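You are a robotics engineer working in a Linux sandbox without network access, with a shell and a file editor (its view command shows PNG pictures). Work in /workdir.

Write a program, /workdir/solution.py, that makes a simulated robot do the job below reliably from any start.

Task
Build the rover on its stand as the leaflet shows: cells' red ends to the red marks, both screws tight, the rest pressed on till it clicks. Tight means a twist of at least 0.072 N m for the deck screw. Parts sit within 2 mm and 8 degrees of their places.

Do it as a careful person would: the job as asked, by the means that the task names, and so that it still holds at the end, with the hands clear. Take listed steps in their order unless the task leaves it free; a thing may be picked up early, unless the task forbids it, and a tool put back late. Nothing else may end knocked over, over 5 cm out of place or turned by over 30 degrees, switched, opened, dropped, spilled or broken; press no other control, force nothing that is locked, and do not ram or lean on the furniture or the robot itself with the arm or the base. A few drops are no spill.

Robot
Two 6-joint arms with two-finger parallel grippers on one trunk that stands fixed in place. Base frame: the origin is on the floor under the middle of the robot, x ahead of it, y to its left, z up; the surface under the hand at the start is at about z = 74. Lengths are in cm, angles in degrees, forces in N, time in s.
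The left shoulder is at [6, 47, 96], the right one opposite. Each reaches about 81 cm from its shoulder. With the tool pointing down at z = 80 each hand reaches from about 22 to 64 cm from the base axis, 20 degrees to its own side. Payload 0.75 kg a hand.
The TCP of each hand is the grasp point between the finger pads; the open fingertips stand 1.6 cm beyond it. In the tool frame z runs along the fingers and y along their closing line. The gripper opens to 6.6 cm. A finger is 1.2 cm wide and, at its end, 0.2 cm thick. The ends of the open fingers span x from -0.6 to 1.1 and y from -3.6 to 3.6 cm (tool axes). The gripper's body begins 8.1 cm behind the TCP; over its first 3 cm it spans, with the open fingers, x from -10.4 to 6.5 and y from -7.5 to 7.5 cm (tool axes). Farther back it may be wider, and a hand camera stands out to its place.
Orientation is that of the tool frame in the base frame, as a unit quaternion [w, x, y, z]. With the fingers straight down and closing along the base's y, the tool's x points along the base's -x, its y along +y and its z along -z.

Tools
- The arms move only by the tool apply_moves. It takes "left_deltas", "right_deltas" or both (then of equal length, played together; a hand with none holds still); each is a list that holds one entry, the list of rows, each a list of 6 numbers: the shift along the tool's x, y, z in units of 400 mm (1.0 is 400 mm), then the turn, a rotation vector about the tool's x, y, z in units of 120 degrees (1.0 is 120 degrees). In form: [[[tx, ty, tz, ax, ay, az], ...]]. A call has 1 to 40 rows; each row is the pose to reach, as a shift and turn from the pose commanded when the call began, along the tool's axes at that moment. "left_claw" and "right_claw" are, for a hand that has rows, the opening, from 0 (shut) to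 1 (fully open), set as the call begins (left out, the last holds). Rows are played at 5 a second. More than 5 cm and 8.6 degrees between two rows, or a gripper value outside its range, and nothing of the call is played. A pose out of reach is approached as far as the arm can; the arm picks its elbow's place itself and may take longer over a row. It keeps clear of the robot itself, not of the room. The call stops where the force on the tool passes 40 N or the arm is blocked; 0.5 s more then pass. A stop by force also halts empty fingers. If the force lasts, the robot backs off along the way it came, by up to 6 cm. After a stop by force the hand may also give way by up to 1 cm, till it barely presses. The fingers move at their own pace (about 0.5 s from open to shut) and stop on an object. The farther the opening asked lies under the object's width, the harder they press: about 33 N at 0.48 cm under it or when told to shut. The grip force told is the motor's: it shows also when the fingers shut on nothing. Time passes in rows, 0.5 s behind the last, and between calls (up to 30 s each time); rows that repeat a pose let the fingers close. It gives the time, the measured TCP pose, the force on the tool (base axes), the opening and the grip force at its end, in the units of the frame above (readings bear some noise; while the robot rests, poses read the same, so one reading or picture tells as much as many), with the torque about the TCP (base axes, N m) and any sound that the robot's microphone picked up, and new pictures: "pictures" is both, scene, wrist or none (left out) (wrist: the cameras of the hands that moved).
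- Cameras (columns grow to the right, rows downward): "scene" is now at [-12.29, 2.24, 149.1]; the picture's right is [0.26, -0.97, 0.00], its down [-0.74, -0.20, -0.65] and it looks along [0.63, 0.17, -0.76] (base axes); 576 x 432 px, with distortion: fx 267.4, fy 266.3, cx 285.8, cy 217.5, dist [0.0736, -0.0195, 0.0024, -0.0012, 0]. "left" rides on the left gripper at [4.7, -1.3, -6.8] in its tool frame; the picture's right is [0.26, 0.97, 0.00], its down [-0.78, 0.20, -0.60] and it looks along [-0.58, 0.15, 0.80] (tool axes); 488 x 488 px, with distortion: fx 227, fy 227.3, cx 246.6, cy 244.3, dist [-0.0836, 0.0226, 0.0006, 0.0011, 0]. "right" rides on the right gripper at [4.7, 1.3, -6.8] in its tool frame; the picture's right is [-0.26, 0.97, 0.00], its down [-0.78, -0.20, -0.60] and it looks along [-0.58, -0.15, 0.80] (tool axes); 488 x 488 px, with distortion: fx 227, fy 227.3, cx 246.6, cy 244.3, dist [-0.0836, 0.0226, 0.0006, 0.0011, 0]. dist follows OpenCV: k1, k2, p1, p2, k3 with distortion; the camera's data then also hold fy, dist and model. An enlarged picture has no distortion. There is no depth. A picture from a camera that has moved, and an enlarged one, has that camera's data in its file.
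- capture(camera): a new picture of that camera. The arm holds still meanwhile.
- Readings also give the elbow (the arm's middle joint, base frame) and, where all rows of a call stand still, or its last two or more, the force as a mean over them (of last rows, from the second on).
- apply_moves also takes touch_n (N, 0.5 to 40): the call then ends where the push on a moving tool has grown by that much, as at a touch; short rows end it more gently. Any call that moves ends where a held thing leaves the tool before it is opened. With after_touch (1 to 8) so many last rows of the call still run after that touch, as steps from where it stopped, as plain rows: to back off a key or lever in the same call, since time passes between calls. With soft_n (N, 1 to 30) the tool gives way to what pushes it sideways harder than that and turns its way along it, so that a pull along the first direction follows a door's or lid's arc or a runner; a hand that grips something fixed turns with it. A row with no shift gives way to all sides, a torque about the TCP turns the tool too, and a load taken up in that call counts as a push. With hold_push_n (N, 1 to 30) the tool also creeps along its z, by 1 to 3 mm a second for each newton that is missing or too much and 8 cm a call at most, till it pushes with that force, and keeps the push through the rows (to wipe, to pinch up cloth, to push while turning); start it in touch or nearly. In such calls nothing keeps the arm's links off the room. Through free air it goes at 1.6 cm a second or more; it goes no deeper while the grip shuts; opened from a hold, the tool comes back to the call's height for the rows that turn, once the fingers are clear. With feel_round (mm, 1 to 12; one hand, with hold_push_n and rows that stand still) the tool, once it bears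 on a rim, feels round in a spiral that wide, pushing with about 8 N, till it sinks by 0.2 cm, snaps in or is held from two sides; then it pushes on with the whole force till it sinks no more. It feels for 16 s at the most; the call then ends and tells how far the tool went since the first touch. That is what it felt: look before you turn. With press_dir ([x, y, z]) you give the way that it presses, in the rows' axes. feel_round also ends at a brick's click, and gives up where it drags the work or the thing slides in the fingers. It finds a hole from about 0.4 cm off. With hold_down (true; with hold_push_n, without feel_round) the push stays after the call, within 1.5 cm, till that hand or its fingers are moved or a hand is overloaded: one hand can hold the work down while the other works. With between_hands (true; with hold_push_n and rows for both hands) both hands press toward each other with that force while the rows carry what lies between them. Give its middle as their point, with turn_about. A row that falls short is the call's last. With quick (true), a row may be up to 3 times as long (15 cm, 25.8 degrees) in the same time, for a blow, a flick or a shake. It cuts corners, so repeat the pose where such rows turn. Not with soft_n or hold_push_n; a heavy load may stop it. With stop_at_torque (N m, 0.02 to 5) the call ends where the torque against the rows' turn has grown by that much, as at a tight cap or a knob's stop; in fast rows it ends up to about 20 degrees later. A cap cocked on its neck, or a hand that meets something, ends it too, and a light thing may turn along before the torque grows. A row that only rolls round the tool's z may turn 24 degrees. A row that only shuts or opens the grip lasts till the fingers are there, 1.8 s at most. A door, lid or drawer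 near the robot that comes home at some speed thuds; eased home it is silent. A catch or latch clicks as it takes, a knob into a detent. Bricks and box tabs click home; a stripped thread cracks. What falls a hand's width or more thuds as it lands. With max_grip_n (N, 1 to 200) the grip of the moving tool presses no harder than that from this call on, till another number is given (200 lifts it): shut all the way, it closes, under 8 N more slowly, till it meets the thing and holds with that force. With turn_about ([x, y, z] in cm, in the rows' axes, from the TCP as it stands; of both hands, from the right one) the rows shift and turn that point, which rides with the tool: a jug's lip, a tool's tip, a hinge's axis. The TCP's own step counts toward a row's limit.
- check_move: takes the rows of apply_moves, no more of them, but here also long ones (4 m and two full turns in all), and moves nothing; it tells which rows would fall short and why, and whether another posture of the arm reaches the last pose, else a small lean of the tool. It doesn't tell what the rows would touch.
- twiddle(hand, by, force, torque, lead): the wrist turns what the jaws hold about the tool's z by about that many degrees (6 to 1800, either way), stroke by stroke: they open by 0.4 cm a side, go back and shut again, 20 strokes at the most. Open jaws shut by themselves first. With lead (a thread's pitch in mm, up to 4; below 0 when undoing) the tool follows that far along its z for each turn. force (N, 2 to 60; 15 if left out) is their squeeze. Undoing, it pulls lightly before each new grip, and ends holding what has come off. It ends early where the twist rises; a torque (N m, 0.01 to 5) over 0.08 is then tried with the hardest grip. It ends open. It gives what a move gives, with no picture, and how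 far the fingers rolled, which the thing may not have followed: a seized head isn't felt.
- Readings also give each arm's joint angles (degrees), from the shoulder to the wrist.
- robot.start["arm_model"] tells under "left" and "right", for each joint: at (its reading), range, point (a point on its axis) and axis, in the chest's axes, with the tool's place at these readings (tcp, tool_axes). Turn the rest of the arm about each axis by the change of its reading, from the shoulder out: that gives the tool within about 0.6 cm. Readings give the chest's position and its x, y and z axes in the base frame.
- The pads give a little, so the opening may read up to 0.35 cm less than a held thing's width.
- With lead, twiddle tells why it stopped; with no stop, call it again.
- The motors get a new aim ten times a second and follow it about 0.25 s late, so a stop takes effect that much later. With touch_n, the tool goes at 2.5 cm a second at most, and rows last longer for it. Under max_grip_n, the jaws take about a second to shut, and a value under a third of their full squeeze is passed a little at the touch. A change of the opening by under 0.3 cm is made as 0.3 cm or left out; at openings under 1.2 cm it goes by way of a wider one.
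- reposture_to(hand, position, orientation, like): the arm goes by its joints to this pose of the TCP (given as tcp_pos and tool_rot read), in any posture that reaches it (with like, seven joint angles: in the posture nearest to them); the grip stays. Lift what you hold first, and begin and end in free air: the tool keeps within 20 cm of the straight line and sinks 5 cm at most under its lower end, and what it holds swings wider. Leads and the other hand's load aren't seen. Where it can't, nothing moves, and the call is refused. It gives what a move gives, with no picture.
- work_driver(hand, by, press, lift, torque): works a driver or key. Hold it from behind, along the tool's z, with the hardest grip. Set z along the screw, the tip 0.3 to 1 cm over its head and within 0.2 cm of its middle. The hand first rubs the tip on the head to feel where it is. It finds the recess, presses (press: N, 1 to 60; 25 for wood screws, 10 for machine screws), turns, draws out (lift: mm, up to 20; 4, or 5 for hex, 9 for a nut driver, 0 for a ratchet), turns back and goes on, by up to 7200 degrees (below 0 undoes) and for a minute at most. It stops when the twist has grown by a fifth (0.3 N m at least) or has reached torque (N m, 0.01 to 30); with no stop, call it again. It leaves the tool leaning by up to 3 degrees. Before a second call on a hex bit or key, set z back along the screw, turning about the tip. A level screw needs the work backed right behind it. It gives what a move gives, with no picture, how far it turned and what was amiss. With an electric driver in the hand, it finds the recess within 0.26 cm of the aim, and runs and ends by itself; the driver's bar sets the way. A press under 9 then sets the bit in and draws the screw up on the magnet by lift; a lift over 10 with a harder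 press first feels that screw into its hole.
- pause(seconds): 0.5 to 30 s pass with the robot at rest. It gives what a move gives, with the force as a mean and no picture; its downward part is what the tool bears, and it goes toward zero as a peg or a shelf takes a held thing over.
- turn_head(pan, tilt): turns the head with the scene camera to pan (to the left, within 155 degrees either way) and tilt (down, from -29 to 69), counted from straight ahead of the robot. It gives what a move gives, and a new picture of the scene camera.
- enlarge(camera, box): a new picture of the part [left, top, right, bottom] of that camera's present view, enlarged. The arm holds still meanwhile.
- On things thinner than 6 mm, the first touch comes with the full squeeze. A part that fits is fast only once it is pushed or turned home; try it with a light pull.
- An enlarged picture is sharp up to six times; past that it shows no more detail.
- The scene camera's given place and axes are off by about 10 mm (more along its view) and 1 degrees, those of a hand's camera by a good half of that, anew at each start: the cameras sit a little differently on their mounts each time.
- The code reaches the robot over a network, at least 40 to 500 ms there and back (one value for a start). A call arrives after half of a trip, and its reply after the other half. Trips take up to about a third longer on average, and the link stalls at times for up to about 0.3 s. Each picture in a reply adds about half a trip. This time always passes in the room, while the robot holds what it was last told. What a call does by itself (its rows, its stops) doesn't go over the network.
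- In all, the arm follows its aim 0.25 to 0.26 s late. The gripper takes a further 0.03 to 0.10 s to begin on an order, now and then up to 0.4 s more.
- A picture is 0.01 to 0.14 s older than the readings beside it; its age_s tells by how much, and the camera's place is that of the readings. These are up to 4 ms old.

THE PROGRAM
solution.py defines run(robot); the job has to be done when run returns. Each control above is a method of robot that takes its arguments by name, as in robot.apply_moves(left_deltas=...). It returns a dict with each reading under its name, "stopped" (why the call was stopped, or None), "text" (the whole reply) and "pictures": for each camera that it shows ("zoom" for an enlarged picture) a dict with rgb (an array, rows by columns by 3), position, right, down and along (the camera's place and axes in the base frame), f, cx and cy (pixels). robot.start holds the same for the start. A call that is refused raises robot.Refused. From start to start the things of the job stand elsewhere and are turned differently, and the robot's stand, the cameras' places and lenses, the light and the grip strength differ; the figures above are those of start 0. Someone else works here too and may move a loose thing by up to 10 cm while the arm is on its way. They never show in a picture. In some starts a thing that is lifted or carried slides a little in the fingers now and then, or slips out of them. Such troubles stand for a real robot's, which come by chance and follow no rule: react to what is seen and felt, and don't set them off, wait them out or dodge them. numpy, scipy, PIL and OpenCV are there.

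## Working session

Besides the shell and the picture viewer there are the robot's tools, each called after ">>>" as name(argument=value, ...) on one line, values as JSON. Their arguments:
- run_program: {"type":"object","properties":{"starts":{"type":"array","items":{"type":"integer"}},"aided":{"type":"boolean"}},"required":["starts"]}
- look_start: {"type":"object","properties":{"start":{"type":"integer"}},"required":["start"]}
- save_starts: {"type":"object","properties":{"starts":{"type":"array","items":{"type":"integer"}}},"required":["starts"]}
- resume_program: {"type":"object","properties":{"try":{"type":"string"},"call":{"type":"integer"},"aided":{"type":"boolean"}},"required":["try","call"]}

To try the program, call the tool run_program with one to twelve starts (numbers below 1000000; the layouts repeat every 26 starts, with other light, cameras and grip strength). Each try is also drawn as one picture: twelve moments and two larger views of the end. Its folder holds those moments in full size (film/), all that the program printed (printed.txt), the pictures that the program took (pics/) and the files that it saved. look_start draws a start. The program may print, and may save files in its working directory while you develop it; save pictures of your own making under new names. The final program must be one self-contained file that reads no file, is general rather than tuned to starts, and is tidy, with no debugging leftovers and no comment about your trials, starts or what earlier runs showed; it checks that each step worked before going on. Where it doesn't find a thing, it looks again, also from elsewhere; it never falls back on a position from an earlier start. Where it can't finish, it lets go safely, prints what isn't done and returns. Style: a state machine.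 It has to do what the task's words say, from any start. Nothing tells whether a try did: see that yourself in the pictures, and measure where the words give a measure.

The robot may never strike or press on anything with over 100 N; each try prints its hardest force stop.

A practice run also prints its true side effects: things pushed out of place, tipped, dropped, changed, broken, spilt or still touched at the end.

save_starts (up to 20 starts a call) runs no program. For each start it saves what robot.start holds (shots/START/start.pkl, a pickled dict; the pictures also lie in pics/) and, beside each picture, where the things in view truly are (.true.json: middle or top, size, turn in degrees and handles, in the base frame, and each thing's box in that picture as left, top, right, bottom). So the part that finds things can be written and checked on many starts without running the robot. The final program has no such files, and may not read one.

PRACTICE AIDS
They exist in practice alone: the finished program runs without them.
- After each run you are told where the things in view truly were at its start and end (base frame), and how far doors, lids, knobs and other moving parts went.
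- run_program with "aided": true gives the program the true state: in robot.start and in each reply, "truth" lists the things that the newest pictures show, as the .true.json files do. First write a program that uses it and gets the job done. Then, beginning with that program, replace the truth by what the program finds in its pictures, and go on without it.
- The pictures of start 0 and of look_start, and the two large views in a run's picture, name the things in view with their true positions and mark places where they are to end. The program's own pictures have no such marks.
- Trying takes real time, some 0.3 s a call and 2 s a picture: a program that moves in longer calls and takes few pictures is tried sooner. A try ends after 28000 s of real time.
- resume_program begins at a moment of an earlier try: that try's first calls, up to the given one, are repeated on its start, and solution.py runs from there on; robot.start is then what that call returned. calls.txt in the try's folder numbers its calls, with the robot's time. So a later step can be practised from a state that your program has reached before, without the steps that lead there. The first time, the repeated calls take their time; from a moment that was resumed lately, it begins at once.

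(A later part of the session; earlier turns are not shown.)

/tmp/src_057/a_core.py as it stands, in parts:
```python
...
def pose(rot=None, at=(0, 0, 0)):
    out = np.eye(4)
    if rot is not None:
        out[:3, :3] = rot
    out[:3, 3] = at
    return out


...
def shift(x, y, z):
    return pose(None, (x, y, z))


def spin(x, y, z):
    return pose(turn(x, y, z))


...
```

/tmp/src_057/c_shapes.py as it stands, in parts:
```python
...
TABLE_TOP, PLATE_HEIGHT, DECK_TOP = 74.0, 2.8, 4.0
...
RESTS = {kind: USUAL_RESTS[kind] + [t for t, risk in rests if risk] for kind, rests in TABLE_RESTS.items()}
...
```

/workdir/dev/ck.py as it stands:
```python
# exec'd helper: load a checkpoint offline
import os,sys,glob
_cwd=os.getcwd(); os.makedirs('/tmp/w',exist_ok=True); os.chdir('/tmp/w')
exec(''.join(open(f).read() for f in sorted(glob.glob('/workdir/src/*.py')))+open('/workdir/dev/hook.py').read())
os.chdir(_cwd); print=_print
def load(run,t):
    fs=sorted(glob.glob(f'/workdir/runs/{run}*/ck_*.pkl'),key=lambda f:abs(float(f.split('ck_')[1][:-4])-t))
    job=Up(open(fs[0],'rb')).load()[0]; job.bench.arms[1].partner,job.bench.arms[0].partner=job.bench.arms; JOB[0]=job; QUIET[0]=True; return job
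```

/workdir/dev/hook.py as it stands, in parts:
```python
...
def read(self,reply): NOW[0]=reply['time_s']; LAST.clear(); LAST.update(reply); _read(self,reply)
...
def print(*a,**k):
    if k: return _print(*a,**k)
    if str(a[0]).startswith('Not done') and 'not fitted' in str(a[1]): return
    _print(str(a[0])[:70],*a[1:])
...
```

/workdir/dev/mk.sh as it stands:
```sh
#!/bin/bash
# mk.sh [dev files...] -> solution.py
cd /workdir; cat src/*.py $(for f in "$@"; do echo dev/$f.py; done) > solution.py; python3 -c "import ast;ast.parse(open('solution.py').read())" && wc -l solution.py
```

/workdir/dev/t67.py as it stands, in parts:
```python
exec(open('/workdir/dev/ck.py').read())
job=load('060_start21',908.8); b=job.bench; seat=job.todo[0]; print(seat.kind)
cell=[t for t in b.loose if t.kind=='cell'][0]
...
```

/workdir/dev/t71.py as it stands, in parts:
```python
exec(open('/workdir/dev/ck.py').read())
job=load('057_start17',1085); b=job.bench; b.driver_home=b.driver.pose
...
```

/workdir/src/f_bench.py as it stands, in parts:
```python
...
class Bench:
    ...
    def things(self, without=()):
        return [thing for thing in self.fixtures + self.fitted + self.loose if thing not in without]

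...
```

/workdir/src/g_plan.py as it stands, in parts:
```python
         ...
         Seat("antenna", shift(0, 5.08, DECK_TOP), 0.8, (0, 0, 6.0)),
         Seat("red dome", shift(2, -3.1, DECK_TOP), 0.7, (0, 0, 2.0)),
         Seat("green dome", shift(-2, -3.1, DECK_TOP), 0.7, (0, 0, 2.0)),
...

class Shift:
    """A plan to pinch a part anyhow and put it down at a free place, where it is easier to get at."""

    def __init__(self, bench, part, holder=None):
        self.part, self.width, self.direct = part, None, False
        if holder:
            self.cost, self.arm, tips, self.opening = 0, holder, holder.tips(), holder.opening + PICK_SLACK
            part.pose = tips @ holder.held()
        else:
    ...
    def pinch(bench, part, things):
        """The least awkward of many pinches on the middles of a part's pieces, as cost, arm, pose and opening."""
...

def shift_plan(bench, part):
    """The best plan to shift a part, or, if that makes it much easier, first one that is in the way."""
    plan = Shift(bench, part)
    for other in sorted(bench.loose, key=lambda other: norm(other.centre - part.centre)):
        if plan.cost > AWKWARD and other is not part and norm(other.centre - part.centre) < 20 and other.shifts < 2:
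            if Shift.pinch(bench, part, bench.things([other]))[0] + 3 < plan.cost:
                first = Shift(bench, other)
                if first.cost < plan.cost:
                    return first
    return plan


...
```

```bash
cd /workdir && cat > dev/t72.py <<'E'
src=open('/workdir/dev/ck.py').read()
exec(src)
import inspect
g=open('/workdir/src/g_plan.py').read()
job=load('060_start21',2462.3); b=job.bench
dome=[t for t in b.loose if t.kind=='red dome'][0]; print(dome.centre,dome.pose[:3,2],dome.perched)
for rng in (35,90):
  exec(g[g.index('class Shift'):g.index('def shift_plan')].replace('-35,',f'-{rng},').replace(' 35, 0.3',f' {rng}, 0.3'))
  for xy in ((58.1,5.4),(58.1,7),(58.1,9),(60,7),(58,0),(58,-2)):
    out=[]
    for yaw in (0,45,90,135):
        dome.pose=shift(*xy,TABLE_TOP)@spin(0,0,yaw)@RESTS['red dome'][0]
        c,a,t,o=Shift.pinch(b,dome,b.things()); out.append((round(float(c),1),)+((a.hand[0],round(float(t[2,1]),2)) if c<np.inf else ()))
    print(rng,xy,out)
E
time python3 dev/t72.py
```

```text
[57.87  5.05 74.65] [-0.37 -0.93  0.  ] False
35 (58.1, 5.4) [(inf,), (inf,), (inf,), (inf,)]
35 (58.1, 7) [(14.3, 'l', -0.09), (13.5, 'l', -0.19), (17.8, 'l', -0.08), (15.5, 'l', -0.09)]
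35 (58.1, 9) [(5.9, 'l', -0.07), (5.1, 'l', 0.02), (8.5, 'l', -0.09), (6.9, 'l', 0.05)]
35 (60, 7) [(12.5, 'l', 0.01), (8.3, 'l', 0.05), (12.3, 'l', 0.06), (12.0, 'l', -0.03)]
35 (58, 0) [(inf,), (inf,), (inf,), (inf,)]
35 (58, -2) [(13.8, 'r', 0.17), (inf,), (inf,), (16.1, 'r', -0.05)]
90 (58.1, 5.4) [(inf,), (inf,), (inf,), (inf,)]
90 (58.1, 7) [(14.9, 'l', 0.13), (13.7, 'l', -0.07), (17.7, 'l', -0.35), (15.8, 'l', 0.41)]
90 (58.1, 9) [(5.9, 'l', -0.07), (5.1, 'l', 0.02), (9.9, 'l', -0.0), (7.9, 'l', 0.03)]
90 (60, 7) [(12.5, 'l', 0.02), (9.4, 'l', -0.06), (12.5, 'l', 0.23), (11.0, 'l', -0.02)]
90 (58, 0) [(inf,), (inf,), (inf,), (inf,)]
90 (58, -2) [(inf,), (inf,), (20.5, 'r', 0.04), (inf,)]
real	2m16.496s
user	2m16.402s
sys	0m0.108s
```

```bash
cd /workdir && cat dev/t62.py | cut -c1-200 | head -20; time python3 dev/t62.py 2>&1 | tail -8 | cut -c1-200
```

```text
exec(open('/workdir/dev/ck.py').read())
import resource,time,tracemalloc
job=load('060_start24',1508); b=job.bench
tracemalloc.start(1)
part=[t for t in b.loose if t.kind=='cell'][0]
t=time.time(); p=Plan(b,part,job.todo[0],True,[]); print(time.time()-t,np.array(tracemalloc.get_traced_memory())/1e6, len(p.stops), p.stops[1].tips.shape,p.stops[1].tips.base is not None)
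for s in tracemalloc.take_snapshot().statistics('lineno')[:5]: print(s)
del p; tracemalloc.reset_peak(); t=time.time(); Shift(b,part); print(time.time()-t,np.array(tracemalloc.get_traced_memory())/1e6)
9.31037449836731 [200.5  226.63] 163 (2, 1800, 4, 4) False
<string>:2057: size=71.2 MiB, count=324, average=225 KiB
<string>:1975: size=26.4 MiB, count=2, average=13.2 MiB
<string>:1938: size=14.5 MiB, count=656, average=22.6 KiB
<string>:1937: size=12.9 MiB, count=328, average=40.2 KiB
3.565255641937256 [50.78 82.12]
real	0m13.423s
user	0m13.698s
sys	0m0.232s
```

```bash
cd /workdir && dev/mk.sh hook
```

```text
3184 solution.py
```

>>> run_program(starts=[25,43,47,50])

```text
start 25: the program ran to its end; ended at 2572 s after 1125 calls; force stops 0; side effects: none; picture: runs/061_start25/film.png
truly, at the start (base frame, cm): gear motor middle [39.8, 17.9, 75.1], turned -174.0 degrees; gear motor middle [42.9, -9.2, 75.1], turned 180.0 degrees; battery cell middle [58.1, 23.7, 74.9], turned -106.0 degrees; battery cell middle [33.6, 19.0, 74.9], turned 93.0 degrees; rover deck middle [44.9, -17.3, 75.9], turned 86.0 degrees; motor clip middle [33.3, 28.8, 74.6], turned -130.0 degrees; motor clip middle [61.9, 3.8, 74.6], turned 172.0 degrees; front bumper middle [52.5, 29.9, 74.8], turned -95.0 degrees; deck screw middle [49.0, -7.1, 74.3], turned -112.0 degrees; deck screw middle [61.3, -13.0, 74.4], turned 130.0 degrees; rover controller middle [72.1, 21.6, 74.8], turned 96.0 degrees; motor shield middle [36.7, 39.7, 74.9], turned -152.0 degrees; sonar sensor middle [75.7, 32.3, 74.7], turned -175.0 degrees; lamp dome middle [32.9, 3.7, 74.6], turned -17.0 degrees; lamp dome middle [33.1, -5.1, 74.6], turned 77.0 degrees; rover antenna middle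 [59.2, 38.0, 74.8], turned -57.0 degrees
truly, at the end (base frame, cm): gear motor middle [51.4, 8.2, 77.9], turned 179.0 degrees; gear motor middle [51.4, -0.4, 77.9], turned 179.0 degrees; battery cell middle [46.4, 4.0, 77.7], turned 89.0 degrees; battery cell middle [43.3, 4.0, 77.7], turned -91.0 degrees; rover deck middle [47.7, 3.9, 80.8], turned -91.0 degrees; motor clip middle [49.7, 7.5, 78.2], turned 89.0 degrees; motor clip middle [49.6, 0.3, 78.2], turned 89.0 degrees; front bumper middle [40.6, 4.0, 77.6], turned -91.0 degrees; deck screw middle [41.2, 5.8, 80.4], turned -74.0 degrees; deck screw middle [54.1, 2.8, 80.3], turned -26.0 degrees; rover controller middle [48.3, 3.9, 81.6], turned -91.0 degrees; motor shield middle [48.1, 3.9, 82.7], turned -91.0 degrees; sonar sensor middle [42.5, 4.0, 82.4], turned -91.0 degrees; lamp dome middle [44.4, 5.9, 81.8], turned 82.0 degrees; lamp dome middle [44.3, 1.9, 81.8], turned -82.0 degrees; rover antenna middle [52.5, 3.9, 83.8], turned 63.0 degrees
pick: the deck is not where it was
pick: something blocks the right arm
pick: the grip on the sonar is 4.69 cm wide, which doesn't fit

start 43: the program ran to its end; ended at 2236 s after 904 calls; force stops 0; side effects: none; picture: runs/061_start43/film.png
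truly, at the start (base frame, cm): gear motor middle [49.2, 24.3, 75.1], turned 144.0 degrees; gear motor middle [45.6, 1.9, 75.1], turned 177.0 degrees; battery cell middle [56.7, 49.3, 74.9], turned -68.0 degrees; battery cell middle [40.5, 37.2, 75.3], turned -105.0 degrees; rover deck middle [46.2, -8.2, 76.0], turned -86.0 degrees; motor clip middle [35.7, 49.8, 74.6], turned 58.0 degrees; motor clip middle [64.3, 17.0, 74.6], turned 96.0 degrees; front bumper middle [51.4, 40.2, 74.8], turned -90.0 degrees; deck screw middle [63.2, -14.9, 74.3], turned 86.0 degrees; deck screw middle [31.9, -17.9, 74.4], turned 8.0 degrees; rover controller middle [49.3, 50.0, 74.8], turned -90.0 degrees; motor shield middle [71.5, 41.8, 74.9], turned 1.0 degrees; sonar sensor middle [63.2, 37.4, 74.7], turned -112.0 degrees; lamp dome middle [32.9, -6.8, 74.6], turned -100.0 degrees; lamp dome middle [61.0, 9.6, 74.6], turned -175.0 degrees; rover antenna middle [35.4, 20.6, 74.8], turned 143.0 degrees
truly, at the end (base frame, cm): gear motor middle [51.4, 18.2, 77.9], turned 179.0 degrees; gear motor middle [51.3, 9.6, 77.9], turned 179.0 degrees; battery cell middle [43.3, 14.1, 77.7], turned -90.0 degrees; rover deck middle [47.7, 14.0, 80.8], turned -91.0 degrees; motor clip middle [49.5, 10.3, 78.2], turned 89.0 degrees; motor clip middle [49.6, 17.5, 78.2], turned 90.0 degrees; front bumper middle [40.5, 14.1, 77.6], turned -90.0 degrees; deck screw middle [41.2, 15.9, 80.8], turned -179.0 degrees; rover controller middle [49.3, 50.0, 74.8], turned -90.0 degrees; motor shield middle [71.5, 41.8, 74.9], turned 1.0 degrees; sonar sensor middle [63.2, 37.4, 74.7], turned -112.0 degrees; lamp dome middle [32.9, -6.8, 74.6], turned -100.0 degrees; lamp dome middle [32.7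, 10.6, 74.7], turned 135.0 degrees; rover antenna middle [35.4, 20.6, 74.8], turned 143.0 degrees; rover wheel middle [60.7, 24.0, 77.0], turned 174.0 degrees; rover wheel middle [54.5, 0.0, 77.0], turned -171.0 degrees
pick: the motor is not where it was
pick: something blocks the left arm
pick: something blocks the left arm
pick: something blocks the left arm
pick: something blocks the left arm
pick: something blocks the left arm
pick: something blocks the left arm
pick: the left arm was stopped: stopped in row 4 (left hand): the held
lay_driver: something blocks the right arm
lay_driver: something blocks the right arm
lay_driver: something blocks the right arm
lay_driver: something blocks the right arm
lay_driver: something blocks the right arm
lay_driver: something blocks the right arm
lay_driver: something blocks the right arm
lay_driver: something blocks the right arm
lay_driver: something blocks the right arm
lay_driver: something blocks the right arm
Not done: a screw is not tight

start 47: the program ran to its end; ended at 1499 s after 651 calls; force stops 0; side effects: none; picture: runs/061_start47/film.png
truly, at the start (base frame, cm): gear motor middle [42.7, 17.7, 75.1], turned 159.0 degrees; gear motor middle [34.2, -8.3, 75.1], turned -176.0 degrees; battery cell middle [38.8, 35.9, 74.9], turned 91.0 degrees; battery cell middle [51.3, 12.7, 74.9], turned 175.0 degrees; rover deck middle [46.4, -19.7, 76.0], turned -84.0 degrees; motor clip middle [33.8, 10.6, 74.6], turned 67.0 degrees; motor clip middle [62.5, -8.6, 74.6], turned 89.0 degrees; front bumper middle [76.2, 28.4, 74.8], turned -163.0 degrees; deck screw middle [33.9, -18.4, 74.3], turned -54.0 degrees; deck screw middle [38.6, -4.0, 74.4], turned -148.0 degrees; rover controller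 middle [51.0, 31.8, 74.8], turned -170.0 degrees; motor shield middle [50.3, 39.5, 74.9], turned -172.0 degrees; sonar sensor middle [60.2, 9.0, 74.7], turned -1.0 degrees; lamp dome middle [50.3, -32.2, 74.6], turned -76.0 degrees; lamp dome middle [61.7, 13.5, 74.6], turned -108.0 degrees; rover antenna middle [34.3, 1.4, 74.8], turned 4.0 degrees
truly, at the end (base frame, cm): gear motor middle [51.3, 8.3, 77.9], turned -179.0 degrees; gear motor middle [51.3, -0.3, 77.9], turned -180.0 degrees; battery cell middle [46.4, 4.0, 77.7], turned 90.0 degrees; battery cell middle [43.3, 3.9, 77.7], turned -89.0 degrees; rover deck middle [47.6, 3.9, 80.8], turned -90.0 degrees; motor clip middle [49.5, 7.6, 78.2], turned 90.0 degrees; motor clip middle [49.6, 0.4, 78.2], turned 90.0 degrees; front bumper middle [40.5, 3.9, 77.6], turned -90.0 degrees; deck screw middle [41.1, 5.7, 80.8], turned 179.0 degrees; deck screw middle [51.4, -16.5, 75.5], turned -166.0 degrees; rover controller middle [51.0, 31.8, 74.8], turned -170.0 degrees; motor shield middle [50.3, 39.5, 74.9], turned -172.0 degrees; sonar sensor middle [33.7, 20.1, 74.7], turned 29.0 degrees; lamp dome middle [50.3, -32.2, 74.6], turned -76.0 degrees; lamp dome middle [61.7, 13.5, 74.6], turned -108.0 degrees; rover antenna middle [34.3, 1.4, 74.8], turned 4.0 degrees
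pick: the hand can't get at the screw
pick: the hand can't get at the screw
pick: the hand can't get at the screw
pick: the hand can't get at the screw
pick: something blocks the right arm
pick: something blocks the right arm
pick: something blocks the right arm
pick: something blocks the right arm
pick: something blocks the right arm
pick: the hand can't get at the screw
Not done: a screw is not tight

start 50: the program ran to its end; ended at 1547 s after 759 calls; force stops 1, the hardest at 40 N; side effects: none; picture: runs/061_start50/film.png
truly, at the start (base frame, cm): gear motor middle [35.2, 5.6, 75.1], turned -147.0 degrees; gear motor middle [34.4, -16.8, 75.1], turned -177.0 degrees; battery cell middle [34.0, 28.2, 74.9], turned -152.0 degrees; battery cell middle [62.0, -8.1, 74.9], turned -81.0 degrees; rover deck middle [47.9, -27.4, 75.8], turned -91.0 degrees; motor clip middle [65.4, 14.7, 74.6], turned 122.0 degrees; motor clip middle [34.1, -28.1, 74.6], turned 43.0 degrees; front bumper middle [49.8, 18.5, 74.8], turned -88.0 degrees; deck screw middle [41.0, -15.3, 74.3], turned -60.0 degrees; rover controller middle [64.1, 31.6, 74.8], turned 27.0 degrees; motor shield middle [55.2, 16.4, 74.9], turned -64.0 degrees; sonar sensor middle [56.5, 29.6, 74.7], turned 170.0 degrees; lamp dome middle [66.3, -20.5, 74.6], turned -7.0 degrees; lamp dome middle [47.9, -18.9, 74.6], turned 103.0 degrees; rover antenna middle [49.6, 29.2, 74.8], turned 87.0 degrees; rover wheel middle [52.3, 7.4, 77.0], turned 163.0 degrees
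truly, at the end (base frame, cm): gear motor middle [51.4, -1.8, 77.9], turned 180.0 degrees; gear motor middle [51.3, -10.3, 77.9], turned 180.0 degrees; battery cell middle [46.3, -6.0, 77.7], turned 89.0 degrees; battery cell middle [43.2, -5.9, 77.7], turned -90.0 degrees; rover deck middle [47.6, -6.0, 80.8], turned -90.0 degrees; motor clip middle [49.6, -2.4, 78.2], turned 90.0 degrees; motor clip middle [49.5, -9.6, 78.2], turned 90.0 degrees; front bumper middle [40.5, -6.0, 77.6], turned -90.0 degrees; deck screw middle [41.2, -4.2, 80.8], turned 152.0 degrees; deck screw middle [68.0, -6.1, 74.3], turned -106.0 degrees; rover controller middle [64.1, 31.6, 74.8], turned 27.0 degrees; motor shield middle [55.2, 16.4, 74.9], turned -64.0 degrees; sonar sensor middle [56.5, 29.6, 74.7], turned 170.0 degrees; lamp dome middle [47.9, -18.9, 74.6], turned 103.0 degrees; rover antenna middle [49.6, 29.2, 74.8], turned 87.0 degrees; rover wheel middle [52.8, 6.4, 77.1], turned 163.0 degrees
pick: the grip on the screw is 0.0 cm wide, which doesn't fit
choose: there is no way to bring the screw to its place
pick: the screw is not where it was
pick: the screw is not where it was
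pick: the left arm was stopped: stopped in row 12 (left hand): the for
pick: the screw is not where it was
pick: the grip on the screw is 0.0 cm wide, which doesn't fit
pick: the screw is not where it was
pick: the screw is not where it was
pick: the screw is not where it was
pick: the screw is not where it was
Not done: a screw is not tight
```

```bash
cd /workdir; grep -v "^   #\|CK call\| R \| P " runs/061_start43/notes.txt | grep -B2 -A1 '!!' | cut -c1-170 | head -75
```

```text
choose t278 w133 motor
pick t278 w137 motor left cost 0.1 direct True motor tilt 10>10 w1.87 at [48.  2. 75.]
  !! Trouble('the motor is not where it was')
recover t288 w141 motor
--
choose t906 w518 cell
pick t906 w520 cell left cost 5.4 direct True cell tilt 22>0 w1.85 at [43. 38. 75.]
  !! Trouble('something blocks the left arm')
recover t937 w532 cell
choose t942 w534 cell
pick t942 w538 cell left cost 7.0 direct True cell tilt 23>0 w1.85 at [42. 37. 75.]
  !! Trouble('something blocks the left arm')
recover t964 w547 cell
choose t969 w548 cell
pick t969 w559 cell left cost 9.2 direct True cell tilt 25>10 w1.85 at [42. 37. 75.]
  !! Trouble('something blocks the left arm')
recover t998 w566 cell
choose t1003 w567 cell
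pick t1003 w578 cell left cost 9.0 direct True cell tilt 25>10 w1.85 at [42. 37. 75.]
  !! Trouble('something blocks the left arm')
recover t1032 w585 cell
choose t1037 w586 cell
pick t1037 w597 cell left cost 10.5 direct True cell tilt 25>10 w1.85 at [43. 37. 75.]
  !! Trouble('something blocks the left arm')
recover t1074 w606 cell
choose t1080 w607 cell
pick t1080 w618 cell left cost 10.5 direct True cell tilt 25>10 w1.85 at [43. 37. 75.]
  !! Trouble('something blocks the left arm')
recover t1108 w625 cell
--
pick t1392 w753 deck left cost 0.0 direct True deck tilt 0>0 w5.79 at [38.  1. 75.]
   > 568 apply_moves stopped in row 4 (left hand): the held thing left the tool; the commanded pose is now the measured one
  !! Trouble('the left arm was stopped: stopped in row 4 (left hand): the held thing left the tool; the commanded pose is now the measured one')
recover t1427 w762 deck
--
choose t1677 w914 screw
lay_driver t1677 w914 screw
  !! Trouble('something blocks the right arm')
recover t1701 w932 screw
choose t1703 w933 screw
lay_driver t1703 w933 screw
  !! Trouble('something blocks the right arm')
recover t1717 w942 screw
choose t1718 w943 screw
lay_driver t1718 w943 screw
  !! Trouble('something blocks the right arm')
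recover t1732 w952 screw
--
choose t1817 w1009 screw
lay_driver t1817 w1009 screw
  !! Trouble('something blocks the right arm')
recover t1841 w1024 screw
choose t1842 w1025 screw
lay_driver t1842 w1025 screw
  !! Trouble('something blocks the right arm')
recover t1856 w1033 screw
choose t1857 w1034 screw
lay_driver t1857 w1034 screw
  !! Trouble('something blocks the right arm')
recover t1871 w1044 screw
--
choose t2007 w1140 screw
lay_driver t2007 w1140 screw
  !! Trouble('something blocks the right arm')
recover t2031 w1158 screw
choose t2032 w1158 screw
lay_driver t2032 w1158 screw
  !! Trouble('something blocks the right arm')
recover t2046 w1169 screw
choose t2048 w1170 screw
lay_driver t2048 w1170 screw
  !! Trouble('something blocks the right arm')
recover t2062 w1180 screw
--
choose t2153 w1251 screw
```

```bash
cd /workdir; ls runs | tail -8; wc -l src/*.py; grep -v "^   #\| R \| P " runs/061_start43/notes.txt | awk '/^lay_driver t1677/,/^recover/' | head -60
```

```text
060_start21
060_start22
060_start23
060_start24
061_start25
061_start43
061_start47
061_start50
   178 src/a_core.py
   157 src/b_geom.py
   212 src/c_shapes.py
   444 src/d_vision.py
   322 src/e_arm.py
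   430 src/f_bench.py
   550 src/g_plan.py
   787 src/h_job.py
  3080 total
lay_driver t1677 w914 screw
  !! Trouble('something blocks the right arm')
recover t1701 w932 screw
```

```bash
cd /workdir; cat src/e_arm.py
```

```text
# ---------------------------------------------------------------- cameras and arms

class Trouble(Exception):
    """A step did not work out."""


def camera_pose(picture):
    return pose(np.c_[picture["right"], picture["down"], picture["along"]], picture["position"])


class Camera:
    def __init__(self, robot, name):
        first = robot.start["pictures"][name]
        self.robot, self.name, self.tint = robot, name, table_tint(first["rgb"])
        self.size, self.focal = np.array(first["rgb"].shape[1::-1]), first["f"]
        self.centre, self.bulge = np.array([first["cx"], first["cy"]]), first.get("dist", (0, 0))

    def enlarged(self, slopes):
        """An enlarged picture that holds the rays (x, y, 1) with these slopes."""
        slopes = np.clip(slopes, -1.3, 1.3)
        r2 = (slopes ** 2).sum(1, keepdims=True)
        pixels = slopes * (1 + self.bulge[0] * r2 + self.bulge[1] * r2 ** 2) * self.focal + self.centre
        low, high = np.clip(pixels.min(0), 0, self.size), np.clip(pixels.max(0), 0, self.size)
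        half = self.size / 2 * np.clip(((high - low) / self.size).max(), 1 / 6, 0.96)
        middle = np.clip((low + high) / 2, half, self.size - half)
        window = [int(round(v)) for v in np.r_[middle - half, middle + half]]
        return self.robot.enlarge(camera=self.name, box=window)["pictures"]["zoom"]

    def look(self, eye, points, margin):
        """A view of points, with a margin (cm) round them."""
        seen = apply(inv(eye), points)
        depth = np.maximum(seen[:, 2:], 0.5)
        picture = self.enlarged(np.vstack([(seen[:, :2] + m) / depth for m in (-margin, margin)]))
        return View(balanced(picture["rgb"], self.tint), picture["f"], (picture["cx"] - 0.5, picture["cy"] - 0.5), eye)


FULL_OPENING, FULL_GRIP = 6.6, 200
TIPS = shift(0.3, 0, 1.7)  # the frame of the fingertips in that of the tool
STIFFNESS = np.radians([185.0, 200, 325, 63, 70, 20])  # N m a degree
HAND_MIDDLE = np.array([0, 0, -10.0])
ELBOW_WEIGHT, WRIST_WEIGHT, HAND_WEIGHT, MOST_MOMENT = 8.3, 4.3, 8.3, 11.5  # N, and N m that a shoulder can raise
FAST, SLOW, STIRRING = (4.0, 7.0), (0.5, 2.0), (0.07, 0.7)  # cm and degrees a row

# What is learnt about an arm from pictures: where its base stands, the zeros of its joints, how the camera sits,
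# what is left over at the present place, and how the load sits in the fingers.
BASE, ZEROS, MOUNT, LOCAL, GRIP = (np.arange(6) + 6 * k for k in range(5))
DOUBTS = np.array([(1.3, 1.3, 0.3, 0.3, 0.3, 0.8), (0.7, 0.4, 0.4, 3.5, 1.5, 2.2), (0.35, 0.35, 0.6, 0.5, 0.6, 0.6),
                   (0.025, 0.025, 0.025, 0.08, 0.08, 0.08), (0, 0, 0, 0, 0, 0)])

# How far the motors stop short of their aims: by a bias and a band of friction, both growing with the hand's lever.
BIAS, BIAS_RATE = np.array([(0, 0.13, -0.31, 0, 0, 0), (0, 3.17, 0, 4.6, 2.5, 0)])
BAND, BAND_RATE = np.array([(0.14, 0.33, 0.33, 0.14, 0.15, 0.16), (0, 1.58, 0, 0, 0, 0)])
SCATTER = np.array([0.15, 0.25, 0.3, 0.45, 0.4, 0.45])

# Spheres that cover the hand, in the frame of the fingertips. Those of the fingers, mostly mere points, move with them.
HAND_SPHERES = np.array([(x, y, -10.2, 1.35) for y in np.linspace(-6.8, 6.8, 7)
                         for x in (-2.9 + 0.03 * y * y, 1.5 - 0.013 * y * y)]
                        + [(-1.5, 0, -13.4, 3.3), (-5.6, 0, -13.9, 2.4), (-8.3, 0, -13.3, 2.6), (0, 0, -18, 3.6)]
                        + [(x, y, z, 1.3) for x, z in ((-10.4, -12.1), (-10.6, -13.2), (4.8, -9.7)) for y in (-1.3, 1.3)])
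FINGER_SPHERES = np.array([(x, y, -back, 0) for back in (0, 0.4, 0.9, 1.5, 2.2, 3, 4)
                           for x in np.linspace(-0.5 - 0.365 * back, 0.5 + 0.195 * back, 3 if back < 2 else 4)
                           for y in (0.103 * back, 0.143 + 0.448 * back)]
                          + [(x, y, -back, 1.1) for xs, y, back in (((-1.4, 1.0), 1.6, 5.2), ((-1.8, 1.5), 1.9, 6.6),
                                                                    ((-1.3, 1.1), 1.9, 8.3)) for x in xs])


def hand_spheres(tips, opening):
    """Centres (..., n, 3) and radii of the spheres of a hand at poses (..., 4, 4) of its fingertips."""
    local = np.vstack([HAND_SPHERES, FINGER_SPHERES, FINGER_SPHERES * [1, -1, 1, 1]])
    sides = np.repeat([0, 0.5, -0.5], [len(HAND_SPHERES), len(FINGER_SPHERES), len(FINGER_SPHERES)])
    centres = local[:, :3] + (np.asarray(opening)[..., None] * sides)[..., None] * EY
    return centres @ np.swapaxes(tips[..., :3, :3], -1, -2) + tips[..., None, :3, 3], local[:, 3]


class Arm:
    """One arm. Its joints are the motors' angles; its poses are those of the true fingertips on the bench."""

    def __init__(self, robot, hand):
        self.robot, self.hand, self.camera = robot, hand, Camera(robot, hand)
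        self.state, self.doubt = np.zeros(DOUBTS.size), np.diag(DOUBTS.ravel() ** 2)
        self.bias, self.band, self.weight = BIAS.copy(), BAND.copy(), 0.0
        self.joints, self.load, self.seat, self.in_step, self.parked = None, None, np.eye(4), False, False
        self.shut, self.heard, self.partner = False, "", None
        self.read(robot.start)
        self.aim = self.reading
        self.mount = inv(self.reading @ TIPS) @ camera_pose(robot.start["pictures"][hand])

    def read(self, reply):
        w, x, y, z = reply[self.hand + "_tool_rot"]
        self.reading = pose(Rotation.from_quat([x, y, z, w]).as_matrix(), reply[self.hand + "_tcp_pos"])
        self.opening, self.heard = reply[self.hand + "_gripper_width"], self.heard + str(reply.get("heard") or "")
        self.force, self.squeeze = np.array(reply[self.hand + "_wrist_force"]), reply[self.hand + "_gripper_force"]
        rough = np.delete(reply[self.hand + "_joint angles"], 2).astype(float)
        weights = 1 / np.repeat([0.012, 0.06], 3)
        slopes = rates(functools.partial(forward, self.hand), rough, np.zeros(3)) * weights[:, None]
        left_over = step_to(forward(self.hand, rough), self.reading, np.zeros(3)) * weights
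        joints = rough + np.linalg.solve(slopes.T @ slopes + np.eye(6) / 0.03 ** 2, slopes.T @ left_over)
        if self.joints is not None:
            self.forget(np.exp(-norm(joints - self.joints) / 60))
        self.joints = joints

    def forget(self, kept):
        """What was left over at one place holds less at another."""
        fade = np.ones(len(self.state))
        fade[LOCAL] = kept
        self.state = self.state * fade
        self.doubt = self.doubt * np.outer(fade, fade) + np.diag(DOUBTS.ravel() ** 2 * (1 - fade ** 2))

    def shaken(self, point, far=1.0):
        """The work, to which the arm's base is reckoned, may have slid about a point; by how far, in mm."""
        arm = SHOULDER[self.hand] - point
        ways = np.array([(0.1, 0, 0, 0, 0, 0), (0, 0.1, 0, 0, 0, 0), np.r_[np.radians(np.cross(EZ, arm)), EZ] * 0.6])
        self.doubt[np.ix_(BASE, BASE)] += far ** 2 * ways.T @ ways

    def carry(self, load, seat=np.eye(4), doubts=np.zeros(6)):
        """Notes what the fingers hold, where, and how well that is known."""
        self.load, self.seat = load, seat
        self.state[GRIP] = self.doubt[GRIP] = self.doubt[:, GRIP] = 0
        self.doubt[GRIP, GRIP] = np.square(doubts)

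    def base(self, state):
        return nudged(np.eye(4), SHOULDER[self.hand], state[BASE])

    def tips(self, joints=None, state=None):
        joints, state = self.joints if joints is None else joints, self.state if state is None else state
        return self.base(state) @ forward(self.hand, joints + state[ZEROS]) @ TIPS @ exp6(state[LOCAL])

    def solve(self, tips):
        """The joints for poses of the fingertips; NaN out of reach."""
        return inverse(self.hand, inv(self.base(self.state)) @ tips @ inv(TIPS @ exp6(self.state[LOCAL]))) - self.state[ZEROS]

    def lens(self, state):
        return self.mount @ exp6(state[MOUNT])

    def eye(self, state=None):
        state = self.state if state is None else state
        return self.tips(None, state) @ self.lens(state)

    def held(self, state=None):
        """The pose of the load in the frame of the fingertips."""
        return nudged(self.seat, np.zeros(3), (self.state if state is None else state)[GRIP])

    def spread(self, predict, point):
        slopes = rates(predict, self.state, point)
        return slopes @ self.doubt @ slopes.T

    def learn(self, predict, seen, information, point, floor=(0.01, 0.1)):
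        """Takes in that a pose, which depends on the state, was seen."""
        slopes = rates(predict, self.state, point)
        noise = np.linalg.inv(information + 1e-4 * np.eye(6)) + np.diag(np.repeat(floor, 3) ** 2)
        gain = np.linalg.solve(slopes @ self.doubt @ slopes.T + noise, slopes @ self.doubt).T
        self.state = self.state + gain @ step_to(predict(self.state), seen, point)
        self.doubt = self.doubt - gain @ slopes @ self.doubt

    def touches(self, predict, point, way, short):
        """Takes in that a point of a pose has met something, though it seemed to be short of it along a way."""
        seen = predict(self.state)
        information = np.zeros((6, 6))
        information[:3, :3] = np.outer(way, way) / 0.04 ** 2
        self.learn(predict, shift(*way * short) @ seen, information, point)

    def fingers(self):
        """The fingers as (shape, pose) pairs."""
        return [(Shape(solids), self.tips()) for solids in finger_solids(self.opening)]

    def hiding(self):
        """The fingers and their load as (shape, pose) pairs."""
        return self.fingers() + ([(self.load.shape, self.tips() @ self.held())] if self.load else [])

    def spheres(self, joints, opening=None, loaded=True):
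        """Centres (..., n, 3) and radii of spheres that cover the arm and its load."""
        tips, (elbow, wrist) = self.tips(joints), links(self.hand, joints)[:2]
        centres, radii = hand_spheres(tips, self.opening if opening is None else opening)
        limbs = [wrist + (elbow - wrist) * share for share in np.linspace(0, 1, 7)]
        limbs += [elbow + (SHOULDER[self.hand] - elbow) * share for share in (0.17, 0.34)]
        load = apply(self.held(), self.load.shape.hull) if self.load and loaded else np.zeros((0, 3))
        load = load @ np.swapaxes(tips[..., :3, :3], -1, -2) + tips[..., None, :3, 3]
        return (np.concatenate([centres, np.stack(limbs, -2), load], -2),
                np.r_[radii, np.full(len(limbs), 4.0), np.zeros(load.shape[-2])])

    def yielding(self, joints, force, point=np.zeros(3)):
        """How far the aims have to lie beyond the joints to give a force at a point of the fingertips' frame."""
        return joint_torques(self.hand, joints, apply(TIPS, point), force) / STIFFNESS

    def overloaded(self, joints):
        """Whether, at joints (..., 6), the arm and its load reach out too far for the shoulder to raise them."""
        moment = ELBOW_WEIGHT * np.linalg.norm((links(self.hand, joints)[0] - SHOULDER[self.hand])[..., :2], axis=-1) / 100
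        for weight, point in ((WRIST_WEIGHT, -HAND_LENGTH * EZ), (HAND_WEIGHT, HAND_MIDDLE), (self.weight, 0 * EZ)):
            moment += joint_torques(self.hand, joints, point, -weight * EZ)[..., 1]
        return (moment > MOST_MOMENT) & bool(self.weight)

    def aims(self, joints, ways):
        """The aims that bring the motors to these joints as they turn these ways."""
        lever = joint_torques(self.hand, joints, HAND_MIDDLE, EZ)
        return (joints + self.bias + BIAS_RATE * lever + (self.band + BAND_RATE * abs(lever)) * ways
                + self.yielding(joints, self.weight * EZ))

    def note_lags(self, aim, ways, travel):
        """Learns from where the motors came to rest after a move through free air."""
        miss = aim - self.aims(self.joints, ways)
        if abs(miss).max() > 4:
            self.in_step = False
            raise Trouble(f"the {self.hand} arm did not get where it was sent")
        usual = np.clip(miss, -SCATTER, SCATTER)
        self.bias += (0.8 * (miss - usual) + (0.15 if travel > 5 else 0.3) * usual) * abs(ways)
        self.band = np.clip(self.band + 0.05 * usual * ways, 0.6 * BAND, 1.5 * BAND)

    def play(self, aims, opening=None, **options):
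        """Sends tool poses as rows."""
        steps = np.concatenate([self.aim[None], aims])
        parts = np.ceil(path_lengths(steps, 4.9, 8.4) + 1e-6).astype(int)
        aims = np.concatenate([between(a, b, n + 1)[1:] for a, b, n in zip(steps, steps[1:], parts)])
        if opening is not None:
            self.shut = opening == 0
            options = {"max_grip_n": FULL_GRIP, self.hand + "_claw": float(np.clip(opening / FULL_OPENING, 0, 1)), **options}
        for some in np.array_split(aims, -(-len(aims) // 40)):
            rows = [(log6(inv(self.aim) @ t) / np.repeat([40, 120], 3)).tolist() for t in some]
            reply = self.robot.apply_moves(**{self.hand + "_deltas": [rows]}, **options)
            self.read(reply)
            self.partner.read(reply)
            self.aim = some[-1]
            if reply["stopped"]:
                for arm in (self, self.partner):
                    arm.aim, arm.in_step = arm.idle_aim(), False
                raise Trouble(f"the {self.hand} arm was stopped: {reply['stopped']}")

    def paced(self, path, pace, room):
        """Joints for the rows along a path, with a gentle start and end, and slower where there is little room."""
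        lengths = np.maximum(path_lengths(forward(self.hand, path), *pace), abs(np.diff(path, axis=0)).max(1) / 10)
        if room:
            lengths /= np.clip(ndimage.minimum_filter1d(room(path), 9)[1:] / 3.2 - 0.25, 0.3, 1)
        along = np.r_[0, np.cumsum(lengths + 1e-9)]
        marks = along[-1] - np.array([0.5, 0.15, 0])
        if marks[0] > 0.6:
            marks = np.r_[np.linspace(0.4, marks[0], int(np.ceil(marks[0] - 0.4)) + 1)[:-1], marks]
        return np.transpose([np.interp(marks[marks > 0], along, column) for column in path.T])

    def follow(self, paths, pace=FAST, opening=None, free=True, yields=0, room=None):
        """Moves along paths of joints, making up for the motors' friction."""
        before = self.joints
        rows = np.vstack([self.paced(path, pace, room) for path in paths])
        ways = np.tanh(np.diff(np.vstack([before, rows]), axis=0) / 0.004)
        aims = self.aims(np.vstack([before, rows, rows[[-1, -1]]]), np.vstack([0.7 * ways[0], ways, ways[[-1, -1]]]))
        self.play(forward(self.hand, aims + yields), opening)
        if free:
            steady = ways[-1] * (ways[-3:] * ways[-1] > 0.8).all(0)
            self.note_lags(aims[-1], steady, norm(self.joints - before))

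    def line(self, goal, start=None):
        """The joints on the straight way of the fingertips to a pose.

        What an overloaded shoulder can't do falls to the other joints, which tilts the load a little."""
        start = self.tips() if start is None else start
        path = self.solve(between(start, goal, int(path_lengths(np.array([start, goal]), 0.5, 2)[0]) + 3))
        if joint_margin(path).min() < -2:
            raise Trouble(f"the {self.hand} arm can't reach")
        if self.overloaded(path[0]):
            slopes = rates(lambda joints: self.tips(joints) @ self.held(), path[0], np.zeros(3)) * np.repeat([30, 1], 3)[:, None]
            stand_in = np.insert(np.linalg.lstsq(np.delete(slopes, 1, 1), -slopes[:, 1])[0], 1, 1)
            path += np.outer(np.maximum.accumulate(path[:, 1]) - path[:, 1], stand_in)
        return path

    def slide(self, goal, pace=SLOW, **options):
        self.follow([self.line(goal)], pace, **options)

    def settle(self, goal, within=(0.06, 0.5)):
        """Brings the fingertips to a pose close by, until the motors read it."""
        for _ in range(4):
            if path_lengths(np.array([self.tips(), goal]), *within)[0] < 1:
                return
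            self.slide(goal)
        if norm((self.tips() - goal)[:3, 3]) > 0.6:
            self.in_step = False
            raise Trouble(f"something blocks the {self.hand} arm")

    def push(self, goal, first, last, point, rows=4):
        """With the fingertips held up near a pose, changes the force that a point of their frame gives."""
        joints = self.solve(goal)
        yields = self.yielding(joints, np.linspace(first, last, rows + 1)[[*range(1, rows + 1), -1]], point)
        self.play(forward(self.hand, self.aims(joints, np.tanh(yields / 0.2)) + yields))

    def bear_down(self, goal, force):
        """Presses the fingertips down near a pose, and leaves it to the joints' friction to keep part of that up."""
        self.push(goal, 0 * EZ, -force * EZ, np.zeros(3))
        joints = self.solve(goal)
        self.play(forward(self.hand, self.aims(joints, np.zeros(6)) + self.yielding(joints, -force * EZ))[None])

    def stir(self, middle, point, across, twist, force):
        """Moves a point of the fingertips' frame once round an ellipse and twists to and fro, while it gives a force."""
        angles = np.linspace(0, 2 * np.pi, 17)
        steps = np.c_[np.c_[np.cos(angles), np.sin(angles)] @ across, np.outer(np.sin(2 * angles), twist)]
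        path = self.solve(np.array([nudged(middle, apply(middle, point), step) for step in steps]))
        self.follow([np.vstack([self.joints, path])], STIRRING, free=False, yields=self.yielding(self.joints, force, point))

    def idle_aim(self):
        return forward(self.hand, self.aims(self.joints, np.zeros(6)))

    def relax(self):
        """Takes back any push."""
        self.play(np.array([self.idle_aim()] * 2))

    def set_opening(self, opening, **options):
        self.play(np.array([self.aim] * 4), opening, **options)

    def grip(self, firmly):
        """Shuts the fingers softly, so that nothing is flicked away, and then harder: on thin things, from a little way off."""
        self.set_opening(0, max_grip_n=6)
        self.set_opening(0, max_grip_n=FULL_GRIP if firmly else 11)
        if firmly and self.squeeze < 15:
            self.set_opening(self.opening + 0.35)
            self.set_opening(0)

    def renew_aim(self):
        """Gives the arm an aim that is known outright: to stay where it is."""
        self.bias = BIAS.copy()
        aim = self.idle_aim()
        x, y, z, w = Rotation.from_matrix(aim[:3, :3]).as_quat().tolist()
        self.read(self.robot.reposture_to(hand=self.hand, position=aim[:3, 3].tolist(), orientation=[w, x, y, z],
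                                          like=np.insert(self.joints, 2, 0).tolist()))
        self.aim, self.in_step = aim, True
```

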